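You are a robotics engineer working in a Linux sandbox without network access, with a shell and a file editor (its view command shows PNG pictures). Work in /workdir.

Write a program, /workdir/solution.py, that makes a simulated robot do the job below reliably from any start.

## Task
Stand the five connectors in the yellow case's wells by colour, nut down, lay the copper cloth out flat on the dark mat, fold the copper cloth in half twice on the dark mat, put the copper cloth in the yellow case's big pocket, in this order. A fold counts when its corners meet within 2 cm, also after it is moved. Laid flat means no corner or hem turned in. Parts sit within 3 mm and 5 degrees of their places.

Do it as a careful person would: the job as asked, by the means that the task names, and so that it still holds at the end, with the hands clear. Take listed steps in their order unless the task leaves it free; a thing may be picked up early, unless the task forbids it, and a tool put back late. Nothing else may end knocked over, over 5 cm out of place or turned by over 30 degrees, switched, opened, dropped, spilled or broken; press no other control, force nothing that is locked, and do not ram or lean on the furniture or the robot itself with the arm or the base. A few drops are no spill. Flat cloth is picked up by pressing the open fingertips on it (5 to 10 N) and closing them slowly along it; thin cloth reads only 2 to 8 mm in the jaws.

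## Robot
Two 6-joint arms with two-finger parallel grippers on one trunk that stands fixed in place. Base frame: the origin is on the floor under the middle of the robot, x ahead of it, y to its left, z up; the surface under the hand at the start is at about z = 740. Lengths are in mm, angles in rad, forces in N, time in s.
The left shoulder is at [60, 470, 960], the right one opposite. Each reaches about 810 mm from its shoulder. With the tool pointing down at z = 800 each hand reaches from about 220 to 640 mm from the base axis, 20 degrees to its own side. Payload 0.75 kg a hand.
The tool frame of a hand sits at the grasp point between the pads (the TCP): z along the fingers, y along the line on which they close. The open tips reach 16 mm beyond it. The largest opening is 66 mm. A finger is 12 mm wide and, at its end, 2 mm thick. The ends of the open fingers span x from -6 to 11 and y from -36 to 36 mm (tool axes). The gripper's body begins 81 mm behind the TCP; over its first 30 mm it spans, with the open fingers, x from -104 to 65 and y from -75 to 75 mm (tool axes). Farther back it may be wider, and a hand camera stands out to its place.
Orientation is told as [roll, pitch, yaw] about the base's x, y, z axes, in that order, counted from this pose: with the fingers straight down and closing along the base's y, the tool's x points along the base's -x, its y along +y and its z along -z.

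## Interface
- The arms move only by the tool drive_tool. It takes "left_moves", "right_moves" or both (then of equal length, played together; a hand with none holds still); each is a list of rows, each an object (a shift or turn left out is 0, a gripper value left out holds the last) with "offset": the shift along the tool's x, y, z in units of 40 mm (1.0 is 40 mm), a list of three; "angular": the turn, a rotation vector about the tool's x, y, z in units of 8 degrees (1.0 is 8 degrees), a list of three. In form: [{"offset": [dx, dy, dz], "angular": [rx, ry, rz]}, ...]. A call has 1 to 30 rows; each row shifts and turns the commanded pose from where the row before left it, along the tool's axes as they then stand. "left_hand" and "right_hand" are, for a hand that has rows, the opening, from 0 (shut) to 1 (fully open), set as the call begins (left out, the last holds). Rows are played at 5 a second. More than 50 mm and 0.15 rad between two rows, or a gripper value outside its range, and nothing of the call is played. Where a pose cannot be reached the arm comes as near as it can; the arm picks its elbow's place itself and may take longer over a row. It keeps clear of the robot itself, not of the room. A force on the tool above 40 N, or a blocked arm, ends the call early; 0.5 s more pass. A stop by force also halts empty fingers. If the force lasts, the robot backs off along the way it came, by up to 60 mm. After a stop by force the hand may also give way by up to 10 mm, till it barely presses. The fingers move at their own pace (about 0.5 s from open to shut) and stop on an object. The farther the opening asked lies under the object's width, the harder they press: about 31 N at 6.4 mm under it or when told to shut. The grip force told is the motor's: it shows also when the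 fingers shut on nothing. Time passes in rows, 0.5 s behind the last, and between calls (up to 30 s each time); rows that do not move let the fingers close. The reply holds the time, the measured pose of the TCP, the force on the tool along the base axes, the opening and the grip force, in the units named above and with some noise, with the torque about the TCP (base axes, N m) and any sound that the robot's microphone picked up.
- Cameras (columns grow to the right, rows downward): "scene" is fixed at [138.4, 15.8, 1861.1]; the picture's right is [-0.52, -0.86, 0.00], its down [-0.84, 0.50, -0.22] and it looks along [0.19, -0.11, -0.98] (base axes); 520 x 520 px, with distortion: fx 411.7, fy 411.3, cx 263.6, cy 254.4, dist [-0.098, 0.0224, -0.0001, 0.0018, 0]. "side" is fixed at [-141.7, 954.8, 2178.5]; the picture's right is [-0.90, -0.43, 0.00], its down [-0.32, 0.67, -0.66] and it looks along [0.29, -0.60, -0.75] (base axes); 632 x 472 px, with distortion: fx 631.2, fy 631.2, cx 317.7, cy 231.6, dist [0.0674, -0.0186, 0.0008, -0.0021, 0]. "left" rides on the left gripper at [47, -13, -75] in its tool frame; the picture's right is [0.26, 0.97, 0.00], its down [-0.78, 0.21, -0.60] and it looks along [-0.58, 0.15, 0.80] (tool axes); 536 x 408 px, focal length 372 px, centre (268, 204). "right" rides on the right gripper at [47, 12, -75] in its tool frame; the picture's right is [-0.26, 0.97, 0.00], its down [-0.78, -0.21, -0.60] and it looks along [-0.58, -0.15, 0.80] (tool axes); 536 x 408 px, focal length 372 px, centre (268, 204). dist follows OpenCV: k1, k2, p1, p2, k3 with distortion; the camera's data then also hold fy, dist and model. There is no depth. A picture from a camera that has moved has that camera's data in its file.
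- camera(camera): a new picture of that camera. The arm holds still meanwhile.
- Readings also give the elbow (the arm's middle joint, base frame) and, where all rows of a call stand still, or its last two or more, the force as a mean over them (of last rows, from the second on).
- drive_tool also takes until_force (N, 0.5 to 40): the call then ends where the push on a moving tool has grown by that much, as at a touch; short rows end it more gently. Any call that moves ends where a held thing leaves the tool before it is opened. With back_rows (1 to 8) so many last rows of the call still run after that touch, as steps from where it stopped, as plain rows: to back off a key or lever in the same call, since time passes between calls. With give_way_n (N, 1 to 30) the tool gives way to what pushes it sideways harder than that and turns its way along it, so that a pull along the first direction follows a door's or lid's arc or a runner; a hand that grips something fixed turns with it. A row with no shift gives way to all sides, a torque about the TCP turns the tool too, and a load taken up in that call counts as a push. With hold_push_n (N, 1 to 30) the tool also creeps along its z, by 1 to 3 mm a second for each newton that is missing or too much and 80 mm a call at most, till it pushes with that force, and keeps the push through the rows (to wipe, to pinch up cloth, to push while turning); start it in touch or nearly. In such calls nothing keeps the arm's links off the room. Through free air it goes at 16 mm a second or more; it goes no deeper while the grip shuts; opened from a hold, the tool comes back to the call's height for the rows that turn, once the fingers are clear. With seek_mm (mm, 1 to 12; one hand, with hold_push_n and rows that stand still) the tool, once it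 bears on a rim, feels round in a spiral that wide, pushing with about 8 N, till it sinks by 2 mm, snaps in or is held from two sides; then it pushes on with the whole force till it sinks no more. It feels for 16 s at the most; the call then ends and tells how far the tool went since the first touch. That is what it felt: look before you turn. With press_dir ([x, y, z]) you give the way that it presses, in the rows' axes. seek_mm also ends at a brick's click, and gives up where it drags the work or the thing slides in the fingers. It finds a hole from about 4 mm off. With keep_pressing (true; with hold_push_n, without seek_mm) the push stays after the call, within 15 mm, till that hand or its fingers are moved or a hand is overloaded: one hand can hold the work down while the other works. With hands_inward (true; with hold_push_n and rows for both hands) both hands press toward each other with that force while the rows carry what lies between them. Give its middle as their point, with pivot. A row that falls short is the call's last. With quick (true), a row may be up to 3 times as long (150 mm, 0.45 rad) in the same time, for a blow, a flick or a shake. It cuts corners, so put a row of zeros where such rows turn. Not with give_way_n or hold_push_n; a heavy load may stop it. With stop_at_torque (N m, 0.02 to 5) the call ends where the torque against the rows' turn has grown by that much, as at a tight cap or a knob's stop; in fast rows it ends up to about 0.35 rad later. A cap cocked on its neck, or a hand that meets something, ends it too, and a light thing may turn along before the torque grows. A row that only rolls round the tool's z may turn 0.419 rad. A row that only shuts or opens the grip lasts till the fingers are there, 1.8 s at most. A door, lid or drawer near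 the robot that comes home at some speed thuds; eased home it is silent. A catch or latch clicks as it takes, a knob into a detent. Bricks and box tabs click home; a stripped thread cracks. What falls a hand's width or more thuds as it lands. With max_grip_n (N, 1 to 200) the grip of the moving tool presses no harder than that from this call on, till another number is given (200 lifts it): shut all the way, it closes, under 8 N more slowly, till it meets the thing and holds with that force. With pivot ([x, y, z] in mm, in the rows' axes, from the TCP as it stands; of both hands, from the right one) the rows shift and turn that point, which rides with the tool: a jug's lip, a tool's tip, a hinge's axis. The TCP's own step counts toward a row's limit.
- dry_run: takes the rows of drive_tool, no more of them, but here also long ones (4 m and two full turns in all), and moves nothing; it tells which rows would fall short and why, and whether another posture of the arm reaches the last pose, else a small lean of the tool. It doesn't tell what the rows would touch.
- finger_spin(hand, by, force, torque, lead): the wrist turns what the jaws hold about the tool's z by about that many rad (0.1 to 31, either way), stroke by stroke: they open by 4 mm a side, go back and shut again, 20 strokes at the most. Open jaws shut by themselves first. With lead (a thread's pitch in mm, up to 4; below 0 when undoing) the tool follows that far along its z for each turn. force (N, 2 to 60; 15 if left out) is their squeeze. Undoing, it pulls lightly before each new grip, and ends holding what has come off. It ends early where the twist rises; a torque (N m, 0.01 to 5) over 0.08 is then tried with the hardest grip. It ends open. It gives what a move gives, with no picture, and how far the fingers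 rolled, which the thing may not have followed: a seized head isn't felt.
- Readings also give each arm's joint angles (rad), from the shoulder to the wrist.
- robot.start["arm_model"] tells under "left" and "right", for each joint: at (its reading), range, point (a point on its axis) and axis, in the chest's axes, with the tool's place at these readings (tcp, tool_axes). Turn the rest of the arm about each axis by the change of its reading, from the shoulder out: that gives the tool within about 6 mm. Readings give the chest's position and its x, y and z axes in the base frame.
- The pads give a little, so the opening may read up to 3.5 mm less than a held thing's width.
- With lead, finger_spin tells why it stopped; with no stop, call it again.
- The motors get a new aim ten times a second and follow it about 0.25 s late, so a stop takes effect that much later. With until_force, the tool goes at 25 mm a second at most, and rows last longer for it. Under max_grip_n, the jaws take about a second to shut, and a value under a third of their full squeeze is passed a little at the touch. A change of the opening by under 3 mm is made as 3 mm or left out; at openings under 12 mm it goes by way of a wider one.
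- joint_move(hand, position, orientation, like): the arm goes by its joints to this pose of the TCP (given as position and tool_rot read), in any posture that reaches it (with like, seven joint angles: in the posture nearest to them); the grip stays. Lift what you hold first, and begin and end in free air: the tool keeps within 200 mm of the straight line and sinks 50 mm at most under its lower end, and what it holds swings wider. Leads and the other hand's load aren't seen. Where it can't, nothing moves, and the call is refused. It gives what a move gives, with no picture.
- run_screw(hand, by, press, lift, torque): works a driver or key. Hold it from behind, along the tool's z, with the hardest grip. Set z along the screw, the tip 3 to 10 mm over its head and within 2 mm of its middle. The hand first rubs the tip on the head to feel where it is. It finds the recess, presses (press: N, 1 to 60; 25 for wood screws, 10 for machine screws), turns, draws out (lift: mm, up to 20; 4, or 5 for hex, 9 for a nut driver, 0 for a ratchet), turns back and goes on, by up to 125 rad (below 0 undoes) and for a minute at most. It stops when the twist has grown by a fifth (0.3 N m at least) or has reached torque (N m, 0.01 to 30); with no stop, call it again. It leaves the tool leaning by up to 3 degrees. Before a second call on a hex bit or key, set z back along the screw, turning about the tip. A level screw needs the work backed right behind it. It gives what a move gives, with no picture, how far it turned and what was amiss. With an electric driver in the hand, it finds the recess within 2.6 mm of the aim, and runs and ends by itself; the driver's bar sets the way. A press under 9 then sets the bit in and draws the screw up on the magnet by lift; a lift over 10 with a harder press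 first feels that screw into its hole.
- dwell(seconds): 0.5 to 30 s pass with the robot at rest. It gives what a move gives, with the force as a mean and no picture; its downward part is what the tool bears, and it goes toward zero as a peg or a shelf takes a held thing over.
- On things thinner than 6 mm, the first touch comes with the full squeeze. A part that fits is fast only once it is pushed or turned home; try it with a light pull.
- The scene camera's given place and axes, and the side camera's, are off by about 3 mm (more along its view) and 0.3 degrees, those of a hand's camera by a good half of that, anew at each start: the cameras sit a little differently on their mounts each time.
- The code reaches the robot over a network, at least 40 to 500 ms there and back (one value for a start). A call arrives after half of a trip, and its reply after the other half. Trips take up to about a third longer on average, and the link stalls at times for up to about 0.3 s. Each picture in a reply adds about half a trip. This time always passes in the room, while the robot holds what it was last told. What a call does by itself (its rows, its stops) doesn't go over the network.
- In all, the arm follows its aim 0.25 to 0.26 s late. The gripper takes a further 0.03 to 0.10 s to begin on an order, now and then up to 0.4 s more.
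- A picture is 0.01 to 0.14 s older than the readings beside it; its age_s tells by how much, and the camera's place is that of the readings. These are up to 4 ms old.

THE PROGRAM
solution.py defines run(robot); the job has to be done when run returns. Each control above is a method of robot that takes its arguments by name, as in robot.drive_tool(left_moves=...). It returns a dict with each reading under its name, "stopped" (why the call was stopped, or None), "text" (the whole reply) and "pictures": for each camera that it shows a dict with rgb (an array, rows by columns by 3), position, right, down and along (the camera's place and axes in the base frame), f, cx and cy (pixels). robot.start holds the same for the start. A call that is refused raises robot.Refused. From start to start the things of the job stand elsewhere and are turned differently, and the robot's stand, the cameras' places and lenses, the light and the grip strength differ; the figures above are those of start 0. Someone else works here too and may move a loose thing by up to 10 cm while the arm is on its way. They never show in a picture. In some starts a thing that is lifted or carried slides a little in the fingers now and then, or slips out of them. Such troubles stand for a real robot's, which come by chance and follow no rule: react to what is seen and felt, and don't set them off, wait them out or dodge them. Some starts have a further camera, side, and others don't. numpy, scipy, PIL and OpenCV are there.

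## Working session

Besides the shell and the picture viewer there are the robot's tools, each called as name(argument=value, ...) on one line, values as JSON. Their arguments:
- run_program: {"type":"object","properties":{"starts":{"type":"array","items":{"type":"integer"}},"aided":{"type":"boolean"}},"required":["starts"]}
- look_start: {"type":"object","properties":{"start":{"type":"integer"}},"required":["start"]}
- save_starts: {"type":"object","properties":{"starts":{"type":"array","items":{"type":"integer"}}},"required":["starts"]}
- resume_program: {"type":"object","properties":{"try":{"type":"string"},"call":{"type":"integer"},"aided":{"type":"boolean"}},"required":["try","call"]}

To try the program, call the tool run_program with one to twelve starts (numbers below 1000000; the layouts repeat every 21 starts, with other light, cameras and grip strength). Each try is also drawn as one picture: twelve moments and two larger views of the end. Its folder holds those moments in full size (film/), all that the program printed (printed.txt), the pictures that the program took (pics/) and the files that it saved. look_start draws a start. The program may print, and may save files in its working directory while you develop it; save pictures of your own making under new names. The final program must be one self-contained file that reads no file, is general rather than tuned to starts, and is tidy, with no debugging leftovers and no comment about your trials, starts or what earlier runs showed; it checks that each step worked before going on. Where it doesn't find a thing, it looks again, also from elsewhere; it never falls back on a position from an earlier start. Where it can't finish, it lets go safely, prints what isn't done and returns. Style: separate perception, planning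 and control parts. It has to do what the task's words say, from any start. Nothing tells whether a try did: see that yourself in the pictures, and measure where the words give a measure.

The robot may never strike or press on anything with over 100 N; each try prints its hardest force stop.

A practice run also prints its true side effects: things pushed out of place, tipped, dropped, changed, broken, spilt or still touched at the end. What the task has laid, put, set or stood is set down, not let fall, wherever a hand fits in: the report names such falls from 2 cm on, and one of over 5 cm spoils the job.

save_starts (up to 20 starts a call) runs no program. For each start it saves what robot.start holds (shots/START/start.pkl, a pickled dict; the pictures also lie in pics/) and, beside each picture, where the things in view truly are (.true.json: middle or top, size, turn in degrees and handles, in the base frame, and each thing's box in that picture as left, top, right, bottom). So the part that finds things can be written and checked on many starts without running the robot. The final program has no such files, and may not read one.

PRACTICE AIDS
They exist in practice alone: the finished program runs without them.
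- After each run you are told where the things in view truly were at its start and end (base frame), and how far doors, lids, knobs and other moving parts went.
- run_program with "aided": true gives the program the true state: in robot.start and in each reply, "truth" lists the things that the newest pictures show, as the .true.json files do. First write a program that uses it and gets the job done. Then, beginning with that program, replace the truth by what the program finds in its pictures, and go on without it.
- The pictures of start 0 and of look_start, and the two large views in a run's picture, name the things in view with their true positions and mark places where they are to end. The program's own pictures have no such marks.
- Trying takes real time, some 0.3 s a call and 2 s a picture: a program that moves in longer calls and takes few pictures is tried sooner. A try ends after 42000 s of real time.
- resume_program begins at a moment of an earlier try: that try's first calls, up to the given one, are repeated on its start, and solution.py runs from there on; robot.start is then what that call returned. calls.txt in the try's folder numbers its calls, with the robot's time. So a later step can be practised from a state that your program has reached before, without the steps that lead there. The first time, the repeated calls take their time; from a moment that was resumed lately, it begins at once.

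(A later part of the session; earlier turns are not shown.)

View /workdir/pics/a.png

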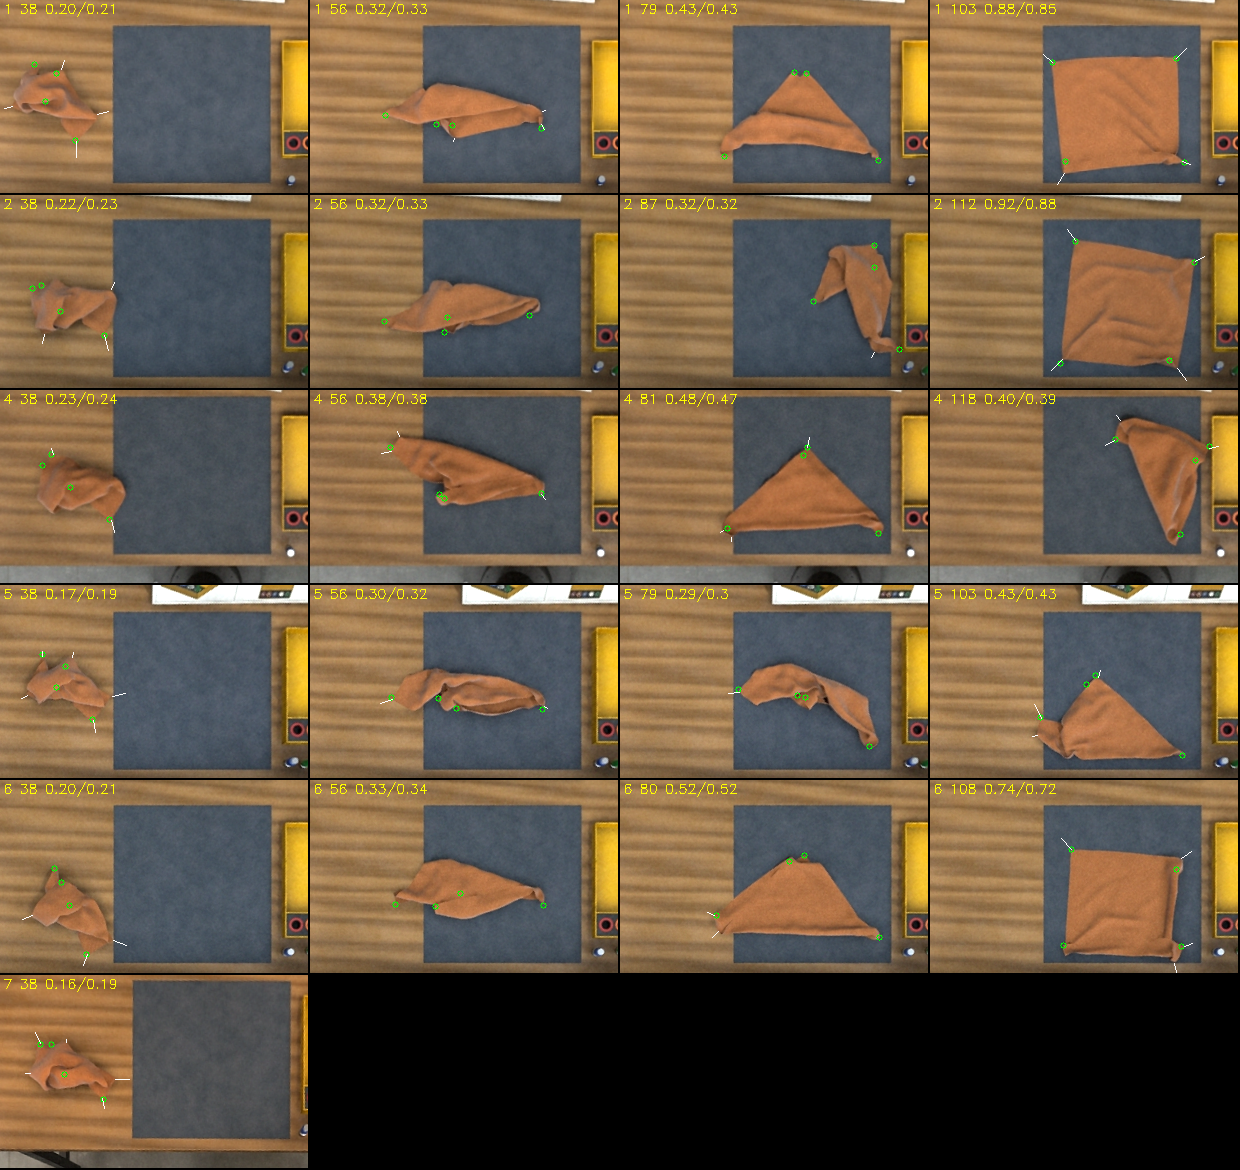

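```bash
cd /workdir; ls; ls src dev; wc -l src/*.py; cat src/10_geometry.py
```

```text
dev
mont.py
pics
runs
shots
solution.py
src
start0
sum.py
sum.txt
dev:
base0.py
build.py
c2.py
common.py
e1.py
e10.py
e2.py
e3.py
e4.py
e5.py
e6.py
e7.py
e8.py
e9.py
fits.pkl
harness.py
lib.py
res.sh
t1.py
t10.py
t11.py
t12.py
t13.py
t14.py
t15.py
t2.py
t3.py
t4.py
t5.py
t6.py
t7.py
t8.py
t9.py
tile.py
u.py
vis0.py

src:
10_geometry.py
20_vision.py
30_connectors.py
35_cloth.py
40_planning.py
50_control.py
60_survey.py
70_seating.py
80_cloth.py
  239 src/10_geometry.py
  396 src/20_vision.py
  172 src/30_connectors.py
  108 src/35_cloth.py
   58 src/40_planning.py
  142 src/50_control.py
   80 src/60_survey.py
  188 src/70_seating.py
  201 src/80_cloth.py
 1584 total
"""Packs a range test kit: five connectors into their wells, then the copper cloth,
spread out and folded twice on the mat, into the big pocket.

Parts: geometry, perception, planning, control, and the job that ties them together.
Lengths are in mm, angles in rad. A pose is [x, y, z, yaw, lean_x, lean_y]: the place of
the TCP, the heading of the hand, and the way and angle by which the fingers lean.
"""
import itertools

import cv2
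import numpy as np
from scipy import ndimage
from scipy.optimize import least_squares
from scipy.spatial.transform import Rotation

# ======================================================================================
# Geometry
# ======================================================================================

HANDS = ("left", "right")
UP = np.array([0.0, 0.0, 1.0])
FINGERS_DOWN = np.diag([-1.0, 1.0, -1.0])
TIP = 16.0
FULL_GAP = 66.0
DEG = np.pi / 180

TABLE_Z = 740.0
MAT_Z = 742.0
MAT_HALF = 205.0
CASE_HALF = np.array([145.0, 113.0])
CASE_RIM_Z = 774.0
POCKET_MIDDLE = np.array([30.5, 0.0])
POCKET_HALF = np.array([111.5, 110.0])
POCKET_Z = 744.0
RING_Z = 772.7
RING_OUTER = 17.5
RING_INNER = 12.3
WELL_FLOOR_Z = 750.0
CLOTH_SIDE = 320.0
WELLS = {"green": (-113.1, -87.05), "white": (-113.1, -43.95), "blue": (-113.1, 3.1),
         "orange": (-113.1, 44.15), "red": (-113.1, 85.15)}
SQUARE = np.array([[-1.0, -1.0], [1.0, -1.0], [1.0, 1.0], [-1.0, 1.0]])


def norm(v):
    return np.linalg.norm(v, axis=-1)


def unit(v):
    v = np.asarray(v, float)
    return v / np.maximum(norm(v), 1e-9)[..., None]


def wrap(angle, period=2 * np.pi):
    return (angle + period / 2) % period - period / 2


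def heading(v):
    return np.arctan2(v[1], v[0])


def way(angle):
    return np.array([np.cos(angle), np.sin(angle)])


def left_of(v):
    return np.stack([-v[..., 1], v[..., 0]], -1)


def at_height(xy, z):
    xy = np.asarray(xy, float)[..., :2]
    return np.concatenate([xy, np.broadcast_to(z, xy.shape[:-1])[..., None]], -1)


def placed(place, points):
    """Points of a thing that stands at place = [x, y, yaw], in the base frame."""
    c, s = way(place[2])
    out = np.array(points, float)
    out[..., :2] = out[..., :2] @ np.array([[c, s], [-s, c]]) + place[:2]
    return out


def unplaced(place, points):
    c, s = way(place[2])
    return (np.asarray(points, float)[..., :2] - place[:2]) @ np.array([[c, -s], [s, c]])


def turn(rotvec):
    return cv2.Rodrigues(np.asarray(rotvec, float))[0]


def rotvec_of(matrix):
    return Rotation.from_matrix(matrix).as_rotvec()


def frame(rotation, origin):
    out = np.eye(4)
    out[:3, :3], out[:3, 3] = rotation, origin
    return out


def twist(x):
    return frame(turn(x[:3]), x[3:6])


def moved(transform, points):
    return np.asarray(points, float) @ transform[:3, :3].T + transform[:3, 3]


def pose(xy, z, yaw=0.0, lean=(0.0, 0.0)):
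    return np.array([xy[0], xy[1], z, yaw, lean[0], lean[1]], float)


def raised(p, dz):
    return p + np.array([0, 0, dz, 0, 0, 0])


def frame_of(p):
    return frame(turn([p[5], -p[4], 0.0]) @ turn(p[3] * UP) @ FINGERS_DOWN, p[:3])


def pose_of(transform, near_yaw):
    fingers = transform[:3, 2]
    lean = unit(fingers[:2]) * np.arccos(np.clip(-fingers[2], -1, 1))
    upright = turn([-lean[1], lean[0], 0.0]) @ transform[:3, :3]
    yaw = near_yaw + wrap(heading(-upright[:2, 0]) - near_yaw)
    return pose(transform[:2, 3], transform[2, 3], yaw, lean)


def by_tips(p):
    """The pose that puts the fingertips, not the TCP, at the place of p."""
    return np.r_[p[:3] - TIP * frame_of(p)[:3, 2], p[3:]]


def support_z(xy, mat, case):
    """The height of what a small thing would rest on there."""
    on_case = unplaced(case, xy)
    if (np.abs(on_case - POCKET_MIDDLE) < POCKET_HALF).all():
        return POCKET_Z
    if (np.abs(on_case) < CASE_HALF).all():
        return RING_Z
    return MAT_Z if (np.abs(unplaced(mat, xy)) < MAT_HALF).all() else TABLE_Z


def most_lean_ahead(tips):
    """How far the fingers may lean along x there before the gripper nears the robot's plate."""
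    return (tips[0] - 248 + 0.6 * max(0.0, tips[2] - 765)) / 103


class Setback(Exception):
    """A step did not work out; the job looks again and decides how to go on."""


class Arm:
    """Kinematics of one arm, and the errors by which it differs from its readings.

    errors: six joint offsets, a shift of the shoulder, a twist of the camera on its mount.
    """

    JOINTS = [0, 1, 3, 4, 5, 6]
    ERROR_SPREAD = np.array([0.03, 0.02, 0.02, 0.06, 0.04, 0.06, 8, 8, 6,
                             0.004, 0.004, 0.004, 2, 2, 2])

    def __init__(self, model, chest):
        def pick(key):
            return np.array(model[key], float)[self.JOINTS]

        self.zero, self.limits = pick("at"), pick("range")
        self.axes, self.points = unit(pick("axis")), pick("point") + chest
        axes = Rotation.from_matrix(np.array(model["tool_axes"]).T).as_matrix()
        self.tool = frame(axes, np.array(model["tcp"]) + chest)
        self.shoulder = self.points[1]
        self.hand_length = norm(self.points[4] - self.tool[:3, 3])
        self.span = norm(self.points[2] - self.points[1]) + norm(self.points[4] - self.points[2])
        self.roll_sign = np.sign(self.axes[5] @ self.tool[:3, 2])
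        self.errors = np.zeros(15)

    def chain(self, q):
        """Tool frame at the joint angles q, and the joints' axes and points there."""
        rotation, shift = np.eye(3), np.zeros(3)
        axes, points = np.empty((6, 3)), np.empty((6, 3))
        for j in range(6):
            axes[j], points[j] = rotation @ self.axes[j], rotation @ self.points[j] + shift
            rotation = rotation @ turn(self.axes[j] * (q[j] - self.zero[j]))
            shift = points[j] - rotation @ self.points[j]
        return frame(rotation, shift) @ self.tool, axes, points

    def correction(self, q, errors=None):
        """Takes a frame on the hand from where it is read to where it truly is."""
        errors = self.errors if errors is None else errors
        out = self.chain(q + errors[:6])[0] @ np.linalg.inv(self.chain(q)[0])
        out[:3, 3] += errors[6:9]
        return out

    def true_camera(self, q, read_frame, errors=None):
        errors = self.errors if errors is None else errors
        return self.correction(q, errors) @ read_frame @ twist(errors[9:])

    def bearing(self, xy):
        return heading(np.asarray(xy)[:2] - self.shoulder[:2])

    def joints_for(self, p, margin=0.06):
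        """Joint readings at which the tool truly has the pose p; None if out of reach."""
        goal = frame_of(p)
        goal[:3, 3] -= self.errors[6:9]
        wrist = goal[:3, 3] - self.hand_length * goal[:3, 2]
        if norm(wrist - self.shoulder) > self.span - 40 * margin - 1:
            return None
        bearing = self.bearing(wrist)
        q = np.array([bearing * self.axes[0, 2], 0.1, 1.7, 0.0, 1.2,
                      wrap(bearing - p[3]) * self.roll_sign])
        for _ in range(40):
            now, axes, points = self.chain(q)
            miss = np.r_[(goal[:3, 3] - now[:3, 3]) / 300, rotvec_of(goal[:3, :3] @ now[:3, :3].T)]
            if norm(miss) < 2e-4:
                q = q - self.errors[:6]
                inside = (q > self.limits[:, 0] + margin) & (q < self.limits[:, 1] - margin)
                return q if inside.all() and q[4] > 0.12 else None
            jacobian = np.vstack([np.cross(axes, now[:3, 3] - points).T / 300, axes.T])
            step = np.linalg.solve(jacobian.T @ jacobian + 1e-5 * np.eye(6), jacobian.T @ miss)
            q = q + step * min(1.0, 0.5 / np.abs(step).max())
        return None

    def takes(self, p):
        """Whether the arm has the pose with room to spare, and keeps off the robot's own plate."""
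        fingers = frame_of(p)[:3, 2]
        wrist, tips = p[:3] - self.hand_length * fingers - self.errors[6:9], p[:3] + TIP * fingers
        return (norm(wrist - self.shoulder) < self.span - 14 and p[4] <= most_lean_ahead(tips) + 1e-6
                and self.joints_for(p) is not None)

    def reaching(self, xy, z, yaw, lean=(0.0, 0.0)):
        """A pose with the fingertips there, leaning no farther from the shoulder than it must."""
        for more in np.arange(0, 1.35, 0.03):
            leaning = lean + more * way(self.bearing(xy))
            leaning[0] = min(leaning[0], most_lean_ahead(at_height(xy, z)))
            p = by_tips(pose(xy, z, yaw, leaning))
            if self.takes(p):
                return p
        raise Setback("a place is out of reach")
```

```bash
cd /workdir; cat src/20_vision.py
```

```text
# ======================================================================================
# Perception: pictures, colours and the landmarks (mat and case)
# ======================================================================================

SLATE, WOOD, YELLOW, RED, ORANGE, BLUE, GREEN, COPPER, WHITE, DARK, UNSEEN = range(11)
SLATE_CHROMA = (-0.10, -0.10)
# What the labels look like, as log(red / green) and log(green / blue).
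SAMPLES = [(SLATE, SLATE_CHROMA), (WOOD, (0.27, 0.42)), (COPPER, (0.50, 0.48)),
           (YELLOW, (0.24, 1.25)), (YELLOW, (0.22, 1.9)), (RED, (1.30, 0.05)), (RED, (1.35, 0.6)),
           (ORANGE, (0.78, 0.95)), (ORANGE, (0.8, 1.4)), (ORANGE, (0.85, 2.0)),
           (BLUE, (-0.70, -0.70)), (BLUE, (-0.35, -0.62)), (GREEN, (-0.95, 0.55)), (GREEN, (-0.6, 1.0))]
LEAST_CONTRAST = 0.15
COLOUR = {"green": GREEN, "white": WHITE, "blue": BLUE, "orange": ORANGE, "red": RED}


def any_of(*labels):
    return sum(1 << k for k in labels)


def none_of(*labels):
    return any_of(*range(UNSEEN)) & ~any_of(*labels)


class View:
    """A picture with its camera. tone is the colour cast and the mat's brightness in it."""

    def __init__(self, picture, tone=None):
        self.rgb = picture["rgb"].astype(np.float32)
        self.logs = np.log(cv2.GaussianBlur(self.rgb, (0, 0), 0.7) + 4)
        self.focal = np.array([picture["f"], picture.get("fy", picture["f"])])
        self.centre = np.array([picture["cx"], picture["cy"]]) - 0.5
        self.lens = np.array(picture.get("dist", np.zeros(5)), float)
        axes = np.array([picture["right"], picture["down"], picture["along"]]).T
        self.read_frame = frame(Rotation.from_matrix(axes).as_matrix(), picture["position"])
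        self.frame = self.read_frame
        self.joints = self.tool = None
        self.set_tone((0.0, 0.0, 65.0) if tone is None else tone)

    def set_tone(self, tone):
        self.tone = tone
        logs = self.logs
        self.chroma = logs[..., :2] - logs[..., 1:] - np.float32(tone[:2])
        self.light = (np.exp(logs.max(-1)) - 4) / np.float32(tone[2])
        a, b = self.chroma[..., 0], self.chroma[..., 1]
        nearest = np.argmin([(a - p) ** 2 + (b - q) ** 2 for _, (p, q) in SAMPLES], 0)
        labels = np.array([label for label, _ in SAMPLES], np.uint8)[nearest]
        labels[(labels == SLATE) & (self.light > 1.6)] = WHITE
        labels[self.light < np.where(np.isin(labels, (RED, BLUE, GREEN)), 0.35, 0.56)] = DARK
        self.labels = labels

    @property
    def eye(self):
        return self.frame[:3, 3]

    def project(self, points, camera=None):
        camera = self.frame if camera is None else camera
        local = (np.asarray(points, float) - camera[:3, 3]) @ camera[:3, :3]
        flat = np.clip(local[..., :2] / np.maximum(local[..., 2:], 1e-3), -3, 3)
        if self.lens.any():
            k1, k2, p1, p2, k3 = self.lens
            x, y = flat[..., 0], flat[..., 1]
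            r = np.minimum(x * x + y * y, 1.2)
            gain = 1 + r * (k1 + r * (k2 + r * k3))
            flat = np.stack([x * gain + 2 * p1 * x * y + p2 * (r + 2 * x * x),
                             y * gain + 2 * p2 * x * y + p1 * (r + 2 * y * y)], -1)
        return flat * self.focal + self.centre

    def rays(self, pixels):
        flat = (np.asarray(pixels, float) - self.centre) / self.focal
        if self.lens.any() and flat.size:
            flat = cv2.undistortPoints(flat.reshape(-1, 1, 2), np.eye(3), self.lens).reshape(flat.shape)
        return at_height(flat, 1.0) @ self.frame[:3, :3].T

    def on_plane(self, pixels, z):
        rays = self.rays(pixels)
        return self.eye + rays * ((z - self.eye[2]) / np.minimum(rays[..., 2:], -1e-3))

    def pick(self, image, pixels, outside):
        """Values of an image of this view at the nearest pixels."""
        rows, columns = image.shape[:2]
        x, y = np.rint(pixels[..., 0]).astype(int), np.rint(pixels[..., 1]).astype(int)
        values = image[np.clip(y, 0, rows - 1), np.clip(x, 0, columns - 1)]
        values[(x < 0) | (x >= columns) | (y < 0) | (y >= rows)] = outside
        return values

    def shows(self, pixels, label_sets):
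        return (label_sets >> self.pick(self.labels, pixels, UNSEEN).astype(int)) & 1 > 0

    def contrast(self, pixels, others):
        return norm(self.pick(self.logs, pixels, 0) - self.pick(self.logs, others, 0))

    def sample(self, image, pixels):
        return cv2.remap(image, pixels.astype(np.float32), None, cv2.INTER_LINEAR,
                         borderMode=cv2.BORDER_REPLICATE)

    def tone_on(self, mat):
        """Colour cast and brightness as the mat shows them; None if too little of it shows."""
        grid = np.mgrid[-170:171:10, -170:171:10].reshape(2, -1).T
        pixels = self.project(at_height(placed(mat, grid), MAT_Z))
        pixels = pixels[self.shows(pixels, any_of(SLATE))]
        if len(pixels) < 150:
            return None
        cast = np.median(self.pick(self.chroma, pixels, 0), 0) - SLATE_CHROMA + self.tone[:2]
        return (*cast, np.percentile(self.pick(self.light, pixels, 0), 65) * self.tone[2])


class Outline:
    """Points on edges, with the ways outward and along, and the colours on either side."""

    def __init__(self, points, outward, along, inside, outside, rim=False):
        self.points, self.outward, self.along = points, outward, along
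        self.inside, self.outside, self.rim = (np.broadcast_to(part, len(points))
                                               for part in (inside, outside, rim))

    @staticmethod
    def level(points, outward, *sides):
        return Outline(points, at_height(outward, 0.0), at_height(left_of(outward), 0.0), *sides)

    @staticmethod
    def box(half, z, count, *sides):
        along = np.linspace(0.04, 0.96, count)[:, None]
        corners = SQUARE * half
        ends = list(zip(corners, np.roll(corners, -1, 0)))
        points = np.vstack([a + along * (b - a) for a, b in ends])
        outward = np.repeat([-left_of(unit(b - a)) for a, b in ends], count, 0)
        return Outline.level(at_height(points, z), outward, *sides)

    @staticmethod
    def circle(middle, radius, z, count, *sides):
        outward = way(np.arange(count) * 2 * np.pi / count).T
        return Outline.level(at_height(np.array(middle) + radius * outward, z), outward, *sides)

    def parts(self):
        return self.points, self.outward, self.along, self.inside, self.outside, self.rim

    def __add__(self, other):
        return Outline(*(np.concatenate(pair) for pair in zip(self.parts(), other.parts())))

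    def __getitem__(self, which):
        return Outline(*(part[which] for part in self.parts()))

    def moved(self, transform):
        rotation = transform[:3, :3].T
        return Outline(moved(transform, self.points), self.outward @ rotation, self.along @ rotation,
                       *self.parts()[3:])

    def at(self, place):
        return self.moved(twist(np.r_[0, 0, place[2], place[:2], 0]))

    def usable(self, view):
        """False where a rim's own wall shows behind it, or a point lies behind the camera."""
        to_eye = view.eye - self.points
        facing = (to_eye * self.outward).sum(1) > -5
        return ~(self.rim & facing) & (to_eye @ view.frame[:3, 2] < -20)

    def in_view(self, view, camera=None):
        """Pixels of the points, and the outward normals in the picture."""
        pixels = view.project(self.points, camera)
        along = view.project(self.points + self.along, camera) - pixels
        outward = view.project(self.points + self.outward, camera) - pixels
        normals = left_of(unit(along))
        return pixels, normals * np.sign((normals * outward).sum(1))[:, None]

    def find(self, view, reach, camera=None):
        """Searches across each edge. Gives which were found, their pixels and their normals."""
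        pixels, normals = self.in_view(view, camera)
        steps = np.arange(-reach - 3, reach + 3.01, 0.5)
        line = pixels[:, None] + steps[None, :, None] * normals[:, None]
        colours = view.sample(view.rgb, line)
        slope = np.pad(norm(colours[:, 2:] - colours[:, :-2]), ((0, 0), (1, 1)))
        fits = np.pad(view.shows(line, self.inside[:, None])[:, :-10]
                      & view.shows(line, self.outside[:, None])[:, 10:], ((0, 0), (5, 5)))
        nearest = steps[np.where(fits, np.abs(steps), np.inf).argmin(1)]
        peak = np.where(fits & (np.abs(steps - nearest[:, None]) < 4), slope, -1).argmax(1)
        window = np.clip(peak, 3, len(steps) - 4)[:, None] + np.arange(-3, 4)
        weights = np.take_along_axis(slope, window, 1)
        weights = np.maximum(weights - 0.3 * weights[:, 3:4], 0) + 1e-9
        shift = (weights * steps[window]).sum(1) / weights.sum(1)
        pixels = pixels + shift[:, None] * normals
        sharp = view.contrast(pixels - 2 * normals, pixels + 2 * normals) > LEAST_CONTRAST
        return fits.any(1) & sharp & self.usable(view), pixels, normals

    def agreeing(self, view):
        """Which of the points lie on an edge with their colours."""
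        found, pixels, _ = self.find(view, 3)
        return found & (norm(pixels - view.project(self.points)) < 1.6)

    def shares(self, view, shifts, width):
        """For each shift, the share of points that then have their colours width mm to either side."""
        inner, outer = (view.project(self.points + side * self.outward + shifts[:, None])
                        for side in (-width, width))
        fits = view.shows(inner, self.inside) & view.shows(outer, self.outside)
        return (fits & (view.contrast(inner, outer) > 1.5 * LEAST_CONTRAST) & self.usable(view)).mean(1)

    def best_shift(self, view, reach, step):
        """The level shift under which most points find their colours, and their share."""
        shifts = at_height(np.mgrid[-reach:reach + 0.1:step, -reach:reach + 0.1:step].reshape(2, -1).T, 0.0)
        shares = self.shares(view, shifts, step)
        return shifts[(shares - 1e-4 * norm(shifts)).argmax()], shares.max()


def case_outline():
    outline = Outline.box(CASE_HALF, CASE_RIM_Z, 30, any_of(YELLOW), any_of(WOOD, SLATE), True)
    for name, middle in WELLS.items():
        ring, foam = any_of(COLOUR[name]), any_of(SLATE, DARK)
        outline += Outline.circle(middle, RING_OUTER, RING_Z, 20, ring, foam)
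        outline += Outline.circle(middle, RING_INNER, RING_Z, 12, foam, ring)
    return outline


MAT_OUTLINE = Outline.box(MAT_HALF, MAT_Z, 40, any_of(SLATE), any_of(WOOD))
CASE_OUTLINE = case_outline()


def fit_outline(view, model, start, spread, reaches):
    """Fits x so that model(x) = (outline, camera frame) lies on the picture's edges.

    Gives x and the matches (which points, their pixels, their normals), or None.
    """
    x = np.array(start, float)
    for reach in reaches:
        outline, camera = model(x)
        found, pixels, normals = outline.find(view, reach, camera)
        if found.sum() < 15:
            return None
        slack = reach / 5

        def misses(y):
            outline, camera = model(y)
            off = view.project(outline.points[found], camera) - pixels[found]
            off = (off * normals[found]).sum(1) / slack
            return np.r_[0.5 * np.sign(off) * np.sqrt(np.log1p(off ** 2)), (y - start) / spread]

        x = least_squares(misses, x, x_scale=spread, max_nfev=15).x
    return x, (found, pixels[found], normals[found])


def best_camera_turn(view, outline, reach):
    """The turn of the camera, within reach, under which most of the outline finds its colours."""
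    outline = outline[outline.usable(view)]
    pixels, normals = outline.in_view(view)
    rays = [view.rays(pixels + side * 5 * normals) for side in (-1, 1)]
    tilts = np.arange(-reach, reach + 1e-6, 0.9 * DEG)
    best, best_score = np.zeros(3), -np.inf
    for rotvec in itertools.product(tilts, tilts, np.linspace(-reach, reach, 5) * 0.6):
        camera = view.frame @ frame(turn(rotvec), np.zeros(3))
        inner, outer = (view.project(view.eye + 100 * r, camera) for r in rays)
        score = (view.shows(inner, outline.inside) & view.shows(outer, outline.outside)).sum()
        if score - 40 * norm(rotvec) > best_score:
            best, best_score = np.array(rotvec), score - 40 * norm(rotvec)
    return best


def match_landmarks(view, outline, doubt):
    """Finds the landmarks' edges in a picture whose camera is known to within doubt (rad)."""
    start = np.r_[best_camera_turn(view, outline, doubt), 0, 0, 0]
    spread = np.array([0.05, 0.05, 0.05, 10, 10, 10])
    fit = fit_outline(view, lambda x: (outline, view.frame @ twist(x)), start, spread,
                      (20, 10, 5, 3))
    return fit and fit[1]


class Plan:
    """A grid of square cells on the table, for maps seen from above."""

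    def __init__(self, low, high, cell):
        self.low, self.cell = np.array(low, float), cell
        xs, ys = (np.arange(a, b, cell) for a, b in zip(low, high))
        self.xy = np.stack(np.meshgrid(xs, ys), -1)
        self.shape = self.xy.shape[:2]

    def to_cells(self, xy):
        return (np.asarray(xy, float)[..., :2] - self.low) / self.cell

    def to_xy(self, cells):
        return np.asarray(cells, float) * self.cell + self.low

    def holds(self, xy):
        cells = self.to_cells(xy)
        return ((cells >= 0) & (cells <= np.array(self.shape[::-1]) - 1)).all(-1)

    def labels(self, view, z):
        return view.pick(view.labels, view.project(at_height(self.xy, z)), UNSEEN)


BENCH = Plan((100, -850), (900, 750), 5.0)


def best_place(layers, yaws):
    """Where a pattern fits the bench best. Each layer is (map, points, weight)."""
    best, best_score, radius = None, -np.inf, 70
    for yaw in yaws:
        score = np.zeros(BENCH.shape, np.float32)
        for image, points, weight in layers:
            cells = np.rint(placed(np.r_[0, 0, yaw], points) / BENCH.cell).astype(int) + radius
            kernel = np.zeros((2 * radius + 1,) * 2, np.float32)
            np.add.at(kernel, (cells[:, 1], cells[:, 0]), weight / len(points))
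            score += cv2.filter2D(image.astype(np.float32), -1, kernel, borderType=cv2.BORDER_CONSTANT)
        if score.max() > best_score:
            best, best_score = np.r_[BENCH.xy.reshape(-1, 2)[score.argmax()], yaw], score.max()
    return best, best_score


def filled_box(half, middle=(0, 0)):
    return np.mgrid[-half[0]:half[0]:5, -half[1]:half[1]:5].reshape(2, -1).T + 2.5 + middle


def refine_place(view, outline, place, reaches=(6, 4, 2.5)):
    fit = fit_outline(view, lambda x: (outline.at(x), view.frame), place,
                      np.array([20, 20, 0.1]), reaches)
    return fit and fit[0]


def find_mat(view):
    labels = BENCH.labels(view, MAT_Z)
    border = Outline.box(MAT_HALF + 8, MAT_Z, 80, 0, 0).points[:, :2]
    inner = filled_box((MAT_HALF, MAT_HALF))
    place, score = best_place([(labels == SLATE, inner, 1.0), (labels == WOOD, inner, -3.0),
                               (labels == WOOD, border, 1.0)], np.arange(-45, 45, 3) * DEG)
    return refine_place(view, MAT_OUTLINE, place) if score > 0.8 else None


def find_case(view):
    labels = BENCH.labels(view, RING_Z)
    layers = [(labels == YELLOW, filled_box(POCKET_HALF, POCKET_MIDDLE), 1.0),
              (labels == WOOD, filled_box(CASE_HALF), -2.0),
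              (labels == YELLOW, filled_box((25, 105), (-113, 0)), -0.5)]
    for name, middle in WELLS.items():
        ring = Outline.circle(middle, 15, 0, 16, 0, 0).points[:, :2]
        layers.append((labels == COLOUR[name], ring, 0.15))
    place, score = best_place(layers, np.arange(-180, 180, 6) * DEG)
    return refine_place(view, CASE_OUTLINE, place) if score > 0.5 else None


def case_near(view, guess):
    """The case's place from a close look at its wells; None if it isn't near the guess."""
    shift, _ = CASE_OUTLINE.at(guess).best_shift(view, 12, 1.5)
    fit = fit_outline(view, lambda x: (CASE_OUTLINE.at(x), view.frame), guess + shift,
                      np.array([20, 20, 0.03]), (10, 5, 3))
    if fit and (CASE_OUTLINE.at(fit[0]).agreeing(view) & ~CASE_OUTLINE.rim).sum() >= 16:
        return fit[0]
    return None


class Survey:
    """Fits the arms' errors, the scene camera's and the landmarks' places to all pictures."""

    def __init__(self, arms, mat, case):
        self.arms, self.mat, self.case = arms, mat, case
        self.scene_twist = np.zeros(6)
        self.records = []

    def outline(self, mat=None, case=None):
        return (MAT_OUTLINE.at(self.mat if mat is None else mat)
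                + CASE_OUTLINE.at(self.case if case is None else case))

    def add(self, camera, view, doubt):
        matches = match_landmarks(view, self.outline(), doubt)
        if matches:
            self.records.append((camera, view, matches))
        return bool(matches)

    def solve(self):
        spread = np.r_[Arm.ERROR_SPREAD, Arm.ERROR_SPREAD, 0.005, 0.005, 0.005, 3, 3, 6,
                       [300, 300, 1] * 2]
        prior = np.r_[np.zeros(36), self.mat, self.case]
        now = np.r_[self.arms["left"].errors, self.arms["right"].errors, self.scene_twist,
                    self.mat, self.case]
        own = {"left": np.arange(15), "right": np.arange(15, 30), "scene": np.arange(30, 36)}

        def misses(record, x):
            camera, view, (found, pixels, normals) = record
            if camera == "scene":
                where = view.read_frame @ twist(x[own[camera]])
            else:
                where = self.arms[camera].true_camera(view.joints, view.read_frame, x[own[camera]])
            points = np.vstack([placed(x[36:39], MAT_OUTLINE.points), placed(x[39:], CASE_OUTLINE.points)])
            return ((view.project(points[found], where) - pixels) * normals).sum(1)

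        for slack in (8.0, 3.0, 1.0, 1.0):
            normal, gradient = np.eye(42), (now - prior) / spread
            for record in self.records:
                miss = misses(record, now)
                free = np.r_[own[record[0]], 36:42]
                jacobian = np.zeros((len(miss), 42))
                for k in free:
                    jacobian[:, k] = (misses(record, now + 1e-4 * spread * np.eye(42)[k]) - miss) / 1e-4
                weights = 0.2 / (1 + (miss / slack) ** 2)
                normal += jacobian.T @ (weights[:, None] * jacobian)
                gradient += jacobian.T @ (weights * miss)
            now = now - spread * np.linalg.solve(normal, gradient)
        self.arms["left"].errors, self.arms["right"].errors = now[:15], now[15:30]
        self.scene_twist, self.mat, self.case = now[30:36], now[36:39], now[39:]
        return [float(np.median(np.abs(misses(record, now)))) for record in self.records]
```

```bash
cd /workdir; cat src/35_cloth.py src/40_planning.py
```

```text
# ======================================================================================
# Perception: the cloth
# ======================================================================================

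TABLE = Plan((150, -660), (740, 640), 1.5)


class Tip:
    """A pointed place on the cloth's outline. flaw is how far it is from a flat, square corner (mm)."""

    def __init__(self, xy, outward, angle=np.pi / 2, flaw=0.0):
        self.xy, self.outward, self.angle, self.flaw = np.asarray(xy, float), unit(outward), angle, flaw


def copper_map(view, plan, z):
    """Where the picture shows copper cloth on that plane."""
    pixels = view.project(at_height(plan.xy, z))
    chroma = view.sample(view.chroma, pixels)
    redness = chroma[..., 0] - 0.45 * chroma[..., 1]
    seen = view.shows(pixels, none_of(DARK, RED, YELLOW))
    slate = ndimage.maximum_filter(view.labels == SLATE, 7)
    mask = seen & (redness > np.where(view.pick(slate, pixels, False), 0.14, 0.17))
    return cv2.morphologyEx(mask.astype(np.uint8), cv2.MORPH_OPEN, np.ones((3, 3)))


class Shape:
    """The cloth's outline from above, as points STEP mm apart, anticlockwise."""

    STEP = 2.0

    def __init__(self, contour):
        if cv2.contourArea(contour.astype(np.float32), True) < 0:
            contour = contour[::-1]
        contour = ndimage.gaussian_filter1d(contour, 1.2, axis=0, mode="wrap")
        closed = np.vstack([contour, contour[:1]])
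        run = np.r_[0, np.cumsum(norm(np.diff(closed, axis=0)))]
        stations = np.arange(0, run[-1], self.STEP)
        self.points = np.stack([np.interp(stations, run, closed[:, k]) for k in (0, 1)], 1)
        moments = cv2.moments(self.points.astype(np.float32))
        self.share = moments["m00"] / CLOTH_SIDE ** 2
        self.middle = np.array([moments["m10"], moments["m01"]]) / moments["m00"]

    @staticmethod
    def seen_in(view):
        """The largest patch of cloth on the table, or None."""
        contours, _ = cv2.findContours(copper_map(view, TABLE, MAT_Z + 2), cv2.RETR_EXTERNAL, cv2.CHAIN_APPROX_NONE)
        largest = max(contours, key=cv2.contourArea, default=None)
        if largest is None or cv2.contourArea(largest) * TABLE.cell ** 2 < 0.05 * CLOTH_SIDE ** 2:
            return None
        return Shape(TABLE.to_xy(largest[:, 0]))

    def stretch(self, index, first, last):
        """The points from first to last mm along the outline from a point."""
        steps = np.arange(round(first / self.STEP), round(last / self.STEP) + 1)
        return self.points[(index + steps) % len(self.points)]

    def tip_at(self, index, leg=40):
        legs = [self.stretch(index, -leg, -8)[::-1], self.stretch(index, 8, leg)]
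        ways = [unit(part[-4:].mean(0) - part[:4].mean(0)) for part in legs]
        bends = [np.abs((part - part.mean(0)) @ left_of(along)).max() for part, along in zip(legs, ways)]
        angle = wrap(heading(ways[0]) - heading(ways[1]) - np.pi) + np.pi
        normals = left_of(np.array(ways))
        point = self.points[index]
        offsets = [(part.mean(0) - point) @ normal for part, normal in zip(legs, normals)]
        blunt = norm(np.linalg.lstsq(normals, offsets, rcond=0.1)[0])
        flaw = sum(bends) + max(0.0, blunt - 3) + 20 * abs(angle - np.pi / 2)
        outward = unit(point - self.stretch(index, -24, 24).mean(0))
        return Tip(point + 2.5 * outward, outward, angle, flaw)

    def tips(self):
        """All pointed places, the most like a corner first."""
        before, after = (np.roll(self.points, k, 0) for k in (8, -8))
        bulge = ((self.points - before) * -left_of(unit(after - before))).sum(1)
        peaks = (bulge == ndimage.maximum_filter1d(bulge, 15, mode="wrap")) & (bulge > 4)
        return sorted((self.tip_at(index) for index in np.flatnonzero(peaks)), key=lambda tip: tip.flaw)

    def farthest(self, direction):
        return self.tip_at(int((self.points @ direction).argmax()))

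    def ends(self):
        """The two tips that lie farthest apart."""
        apart = norm(self.points[:, None] - self.points[None])
        return [self.tip_at(index) for index in np.unravel_index(apart.argmax(), apart.shape)]

    def box(self):
        """The corners of the tightest rectangle round it, anticlockwise."""
        corners = cv2.boxPoints(cv2.minAreaRect(self.points.astype(np.float32))).astype(float)
        return corners[np.argsort(heading((corners - corners.mean(0)).T))]

    def corners(self):
        """The tips toward the rectangle's corners."""
        box = self.box()
        return [self.farthest(unit(box[k] - box[k - 1]) + unit(box[k] - box[k - 3])) for k in range(4)]


def tip_near(view, tip, z):
    """The tip as a hand's camera shows it from close by; None if it isn't there."""
    plan = Plan(tip.xy - 45, tip.xy + 45, 0.75)
    offsets = plan.xy[copper_map(view, plan, z) > 0] - tip.xy
    along, across = offsets @ tip.outward, offsets @ left_of(tip.outward)
    near = (np.abs(across) < 16) & (along > -30)
    if near.sum() < 40:
        return None
    reach = along[near] - 0.15 * np.abs(across[near])
    offset = offsets[near][reach > reach.max() - 0.8].mean(0)
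    return Tip(tip.xy + offset, tip.outward, tip.angle, tip.flaw) if norm(offset) < 20 else None


# ======================================================================================
# Planning
# ======================================================================================

def finger_room(p, gap, posts):
    """The least distance from the fingers, which widen upward, to posts [x, y, top, radius]."""
    rise = posts[:, 2] - (p[2] - TIP)
    posts, rise = posts[rise > -3], np.maximum(rise[rise > -3], 0)
    x, y = np.abs(unplaced(p[[0, 1, 3]], posts)).T
    beside = np.maximum(x - 10 - 0.3 * rise, 0)
    behind = np.maximum(np.maximum(y - gap / 2 - 3 - 0.22 * rise, gap / 2 - y), 0)
    return np.min(np.hypot(beside, behind) - posts[:, 3], initial=100.0)


def roomy_pose(arm, xy, z, gap, posts, liked_yaw):
    """The upright pose there that leaves the fingers most room among the posts."""
    poses = [pose(xy, z, yaw) for yaw in arm.bearing(xy) + np.arange(-100, 101, 5) * DEG]
    poses.sort(key=lambda p: 2 * abs(p[3] - liked_yaw) - min(finger_room(p, gap, posts), 16))
    for p in poses:
        if all(arm.joints_for(raised(p, dz)) is not None for dz in (0, 100)):
            return p
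    return None


def pinch_pose(arm, tip, z, depth, tilt):
    """Fingers that close on the tip's outward line, depth mm inside it, the outer one lower by tilt.

    Both fingertips have to bear, so the hand may only lean across that line. Where that is not
    enough to reach, the line is turned.
    """
    xy = tip.xy - depth * tip.outward
    bearing = arm.bearing(xy)
    swing = wrap(heading(tip.outward) + np.pi / 2 - bearing, np.pi)
    for share in np.arange(1, -0.01, -0.05):
        yaw = bearing + share * swing
        closing = left_of(way(yaw)) * np.sign(left_of(way(yaw)) @ tip.outward)
        for lean in sorted(np.arange(-0.36, 0.63, 0.03), key=abs):
            p = by_tips(pose(xy, z, yaw, lean * way(yaw) - tilt * closing))
            if arm.takes(p) and arm.joints_for(raised(p, 55)) is not None:
                return p
    return None


def pinch_cost(arm, tip):
    """How awkward the tip is for this arm, in rad of leaning and turning."""
    p = pinch_pose(arm, tip, MAT_Z, 17, 0.0)
    if p is None:
        return np.inf
    return norm(p[4:]) + 2 * abs(way(p[3]) @ tip.outward)


def share_out(arms, tips):
    """Gives two tips to the hands. Returns how awkward that is, and which hand takes which."""
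    spots = dict(zip(HANDS, sorted(tips, key=lambda tip: -tip.xy[1])))
    across = unit(spots["left"].xy - spots["right"].xy)[1]
    return sum(pinch_cost(arms[hand], spots[hand]) for hand in HANDS) + 1 - across, spots
```

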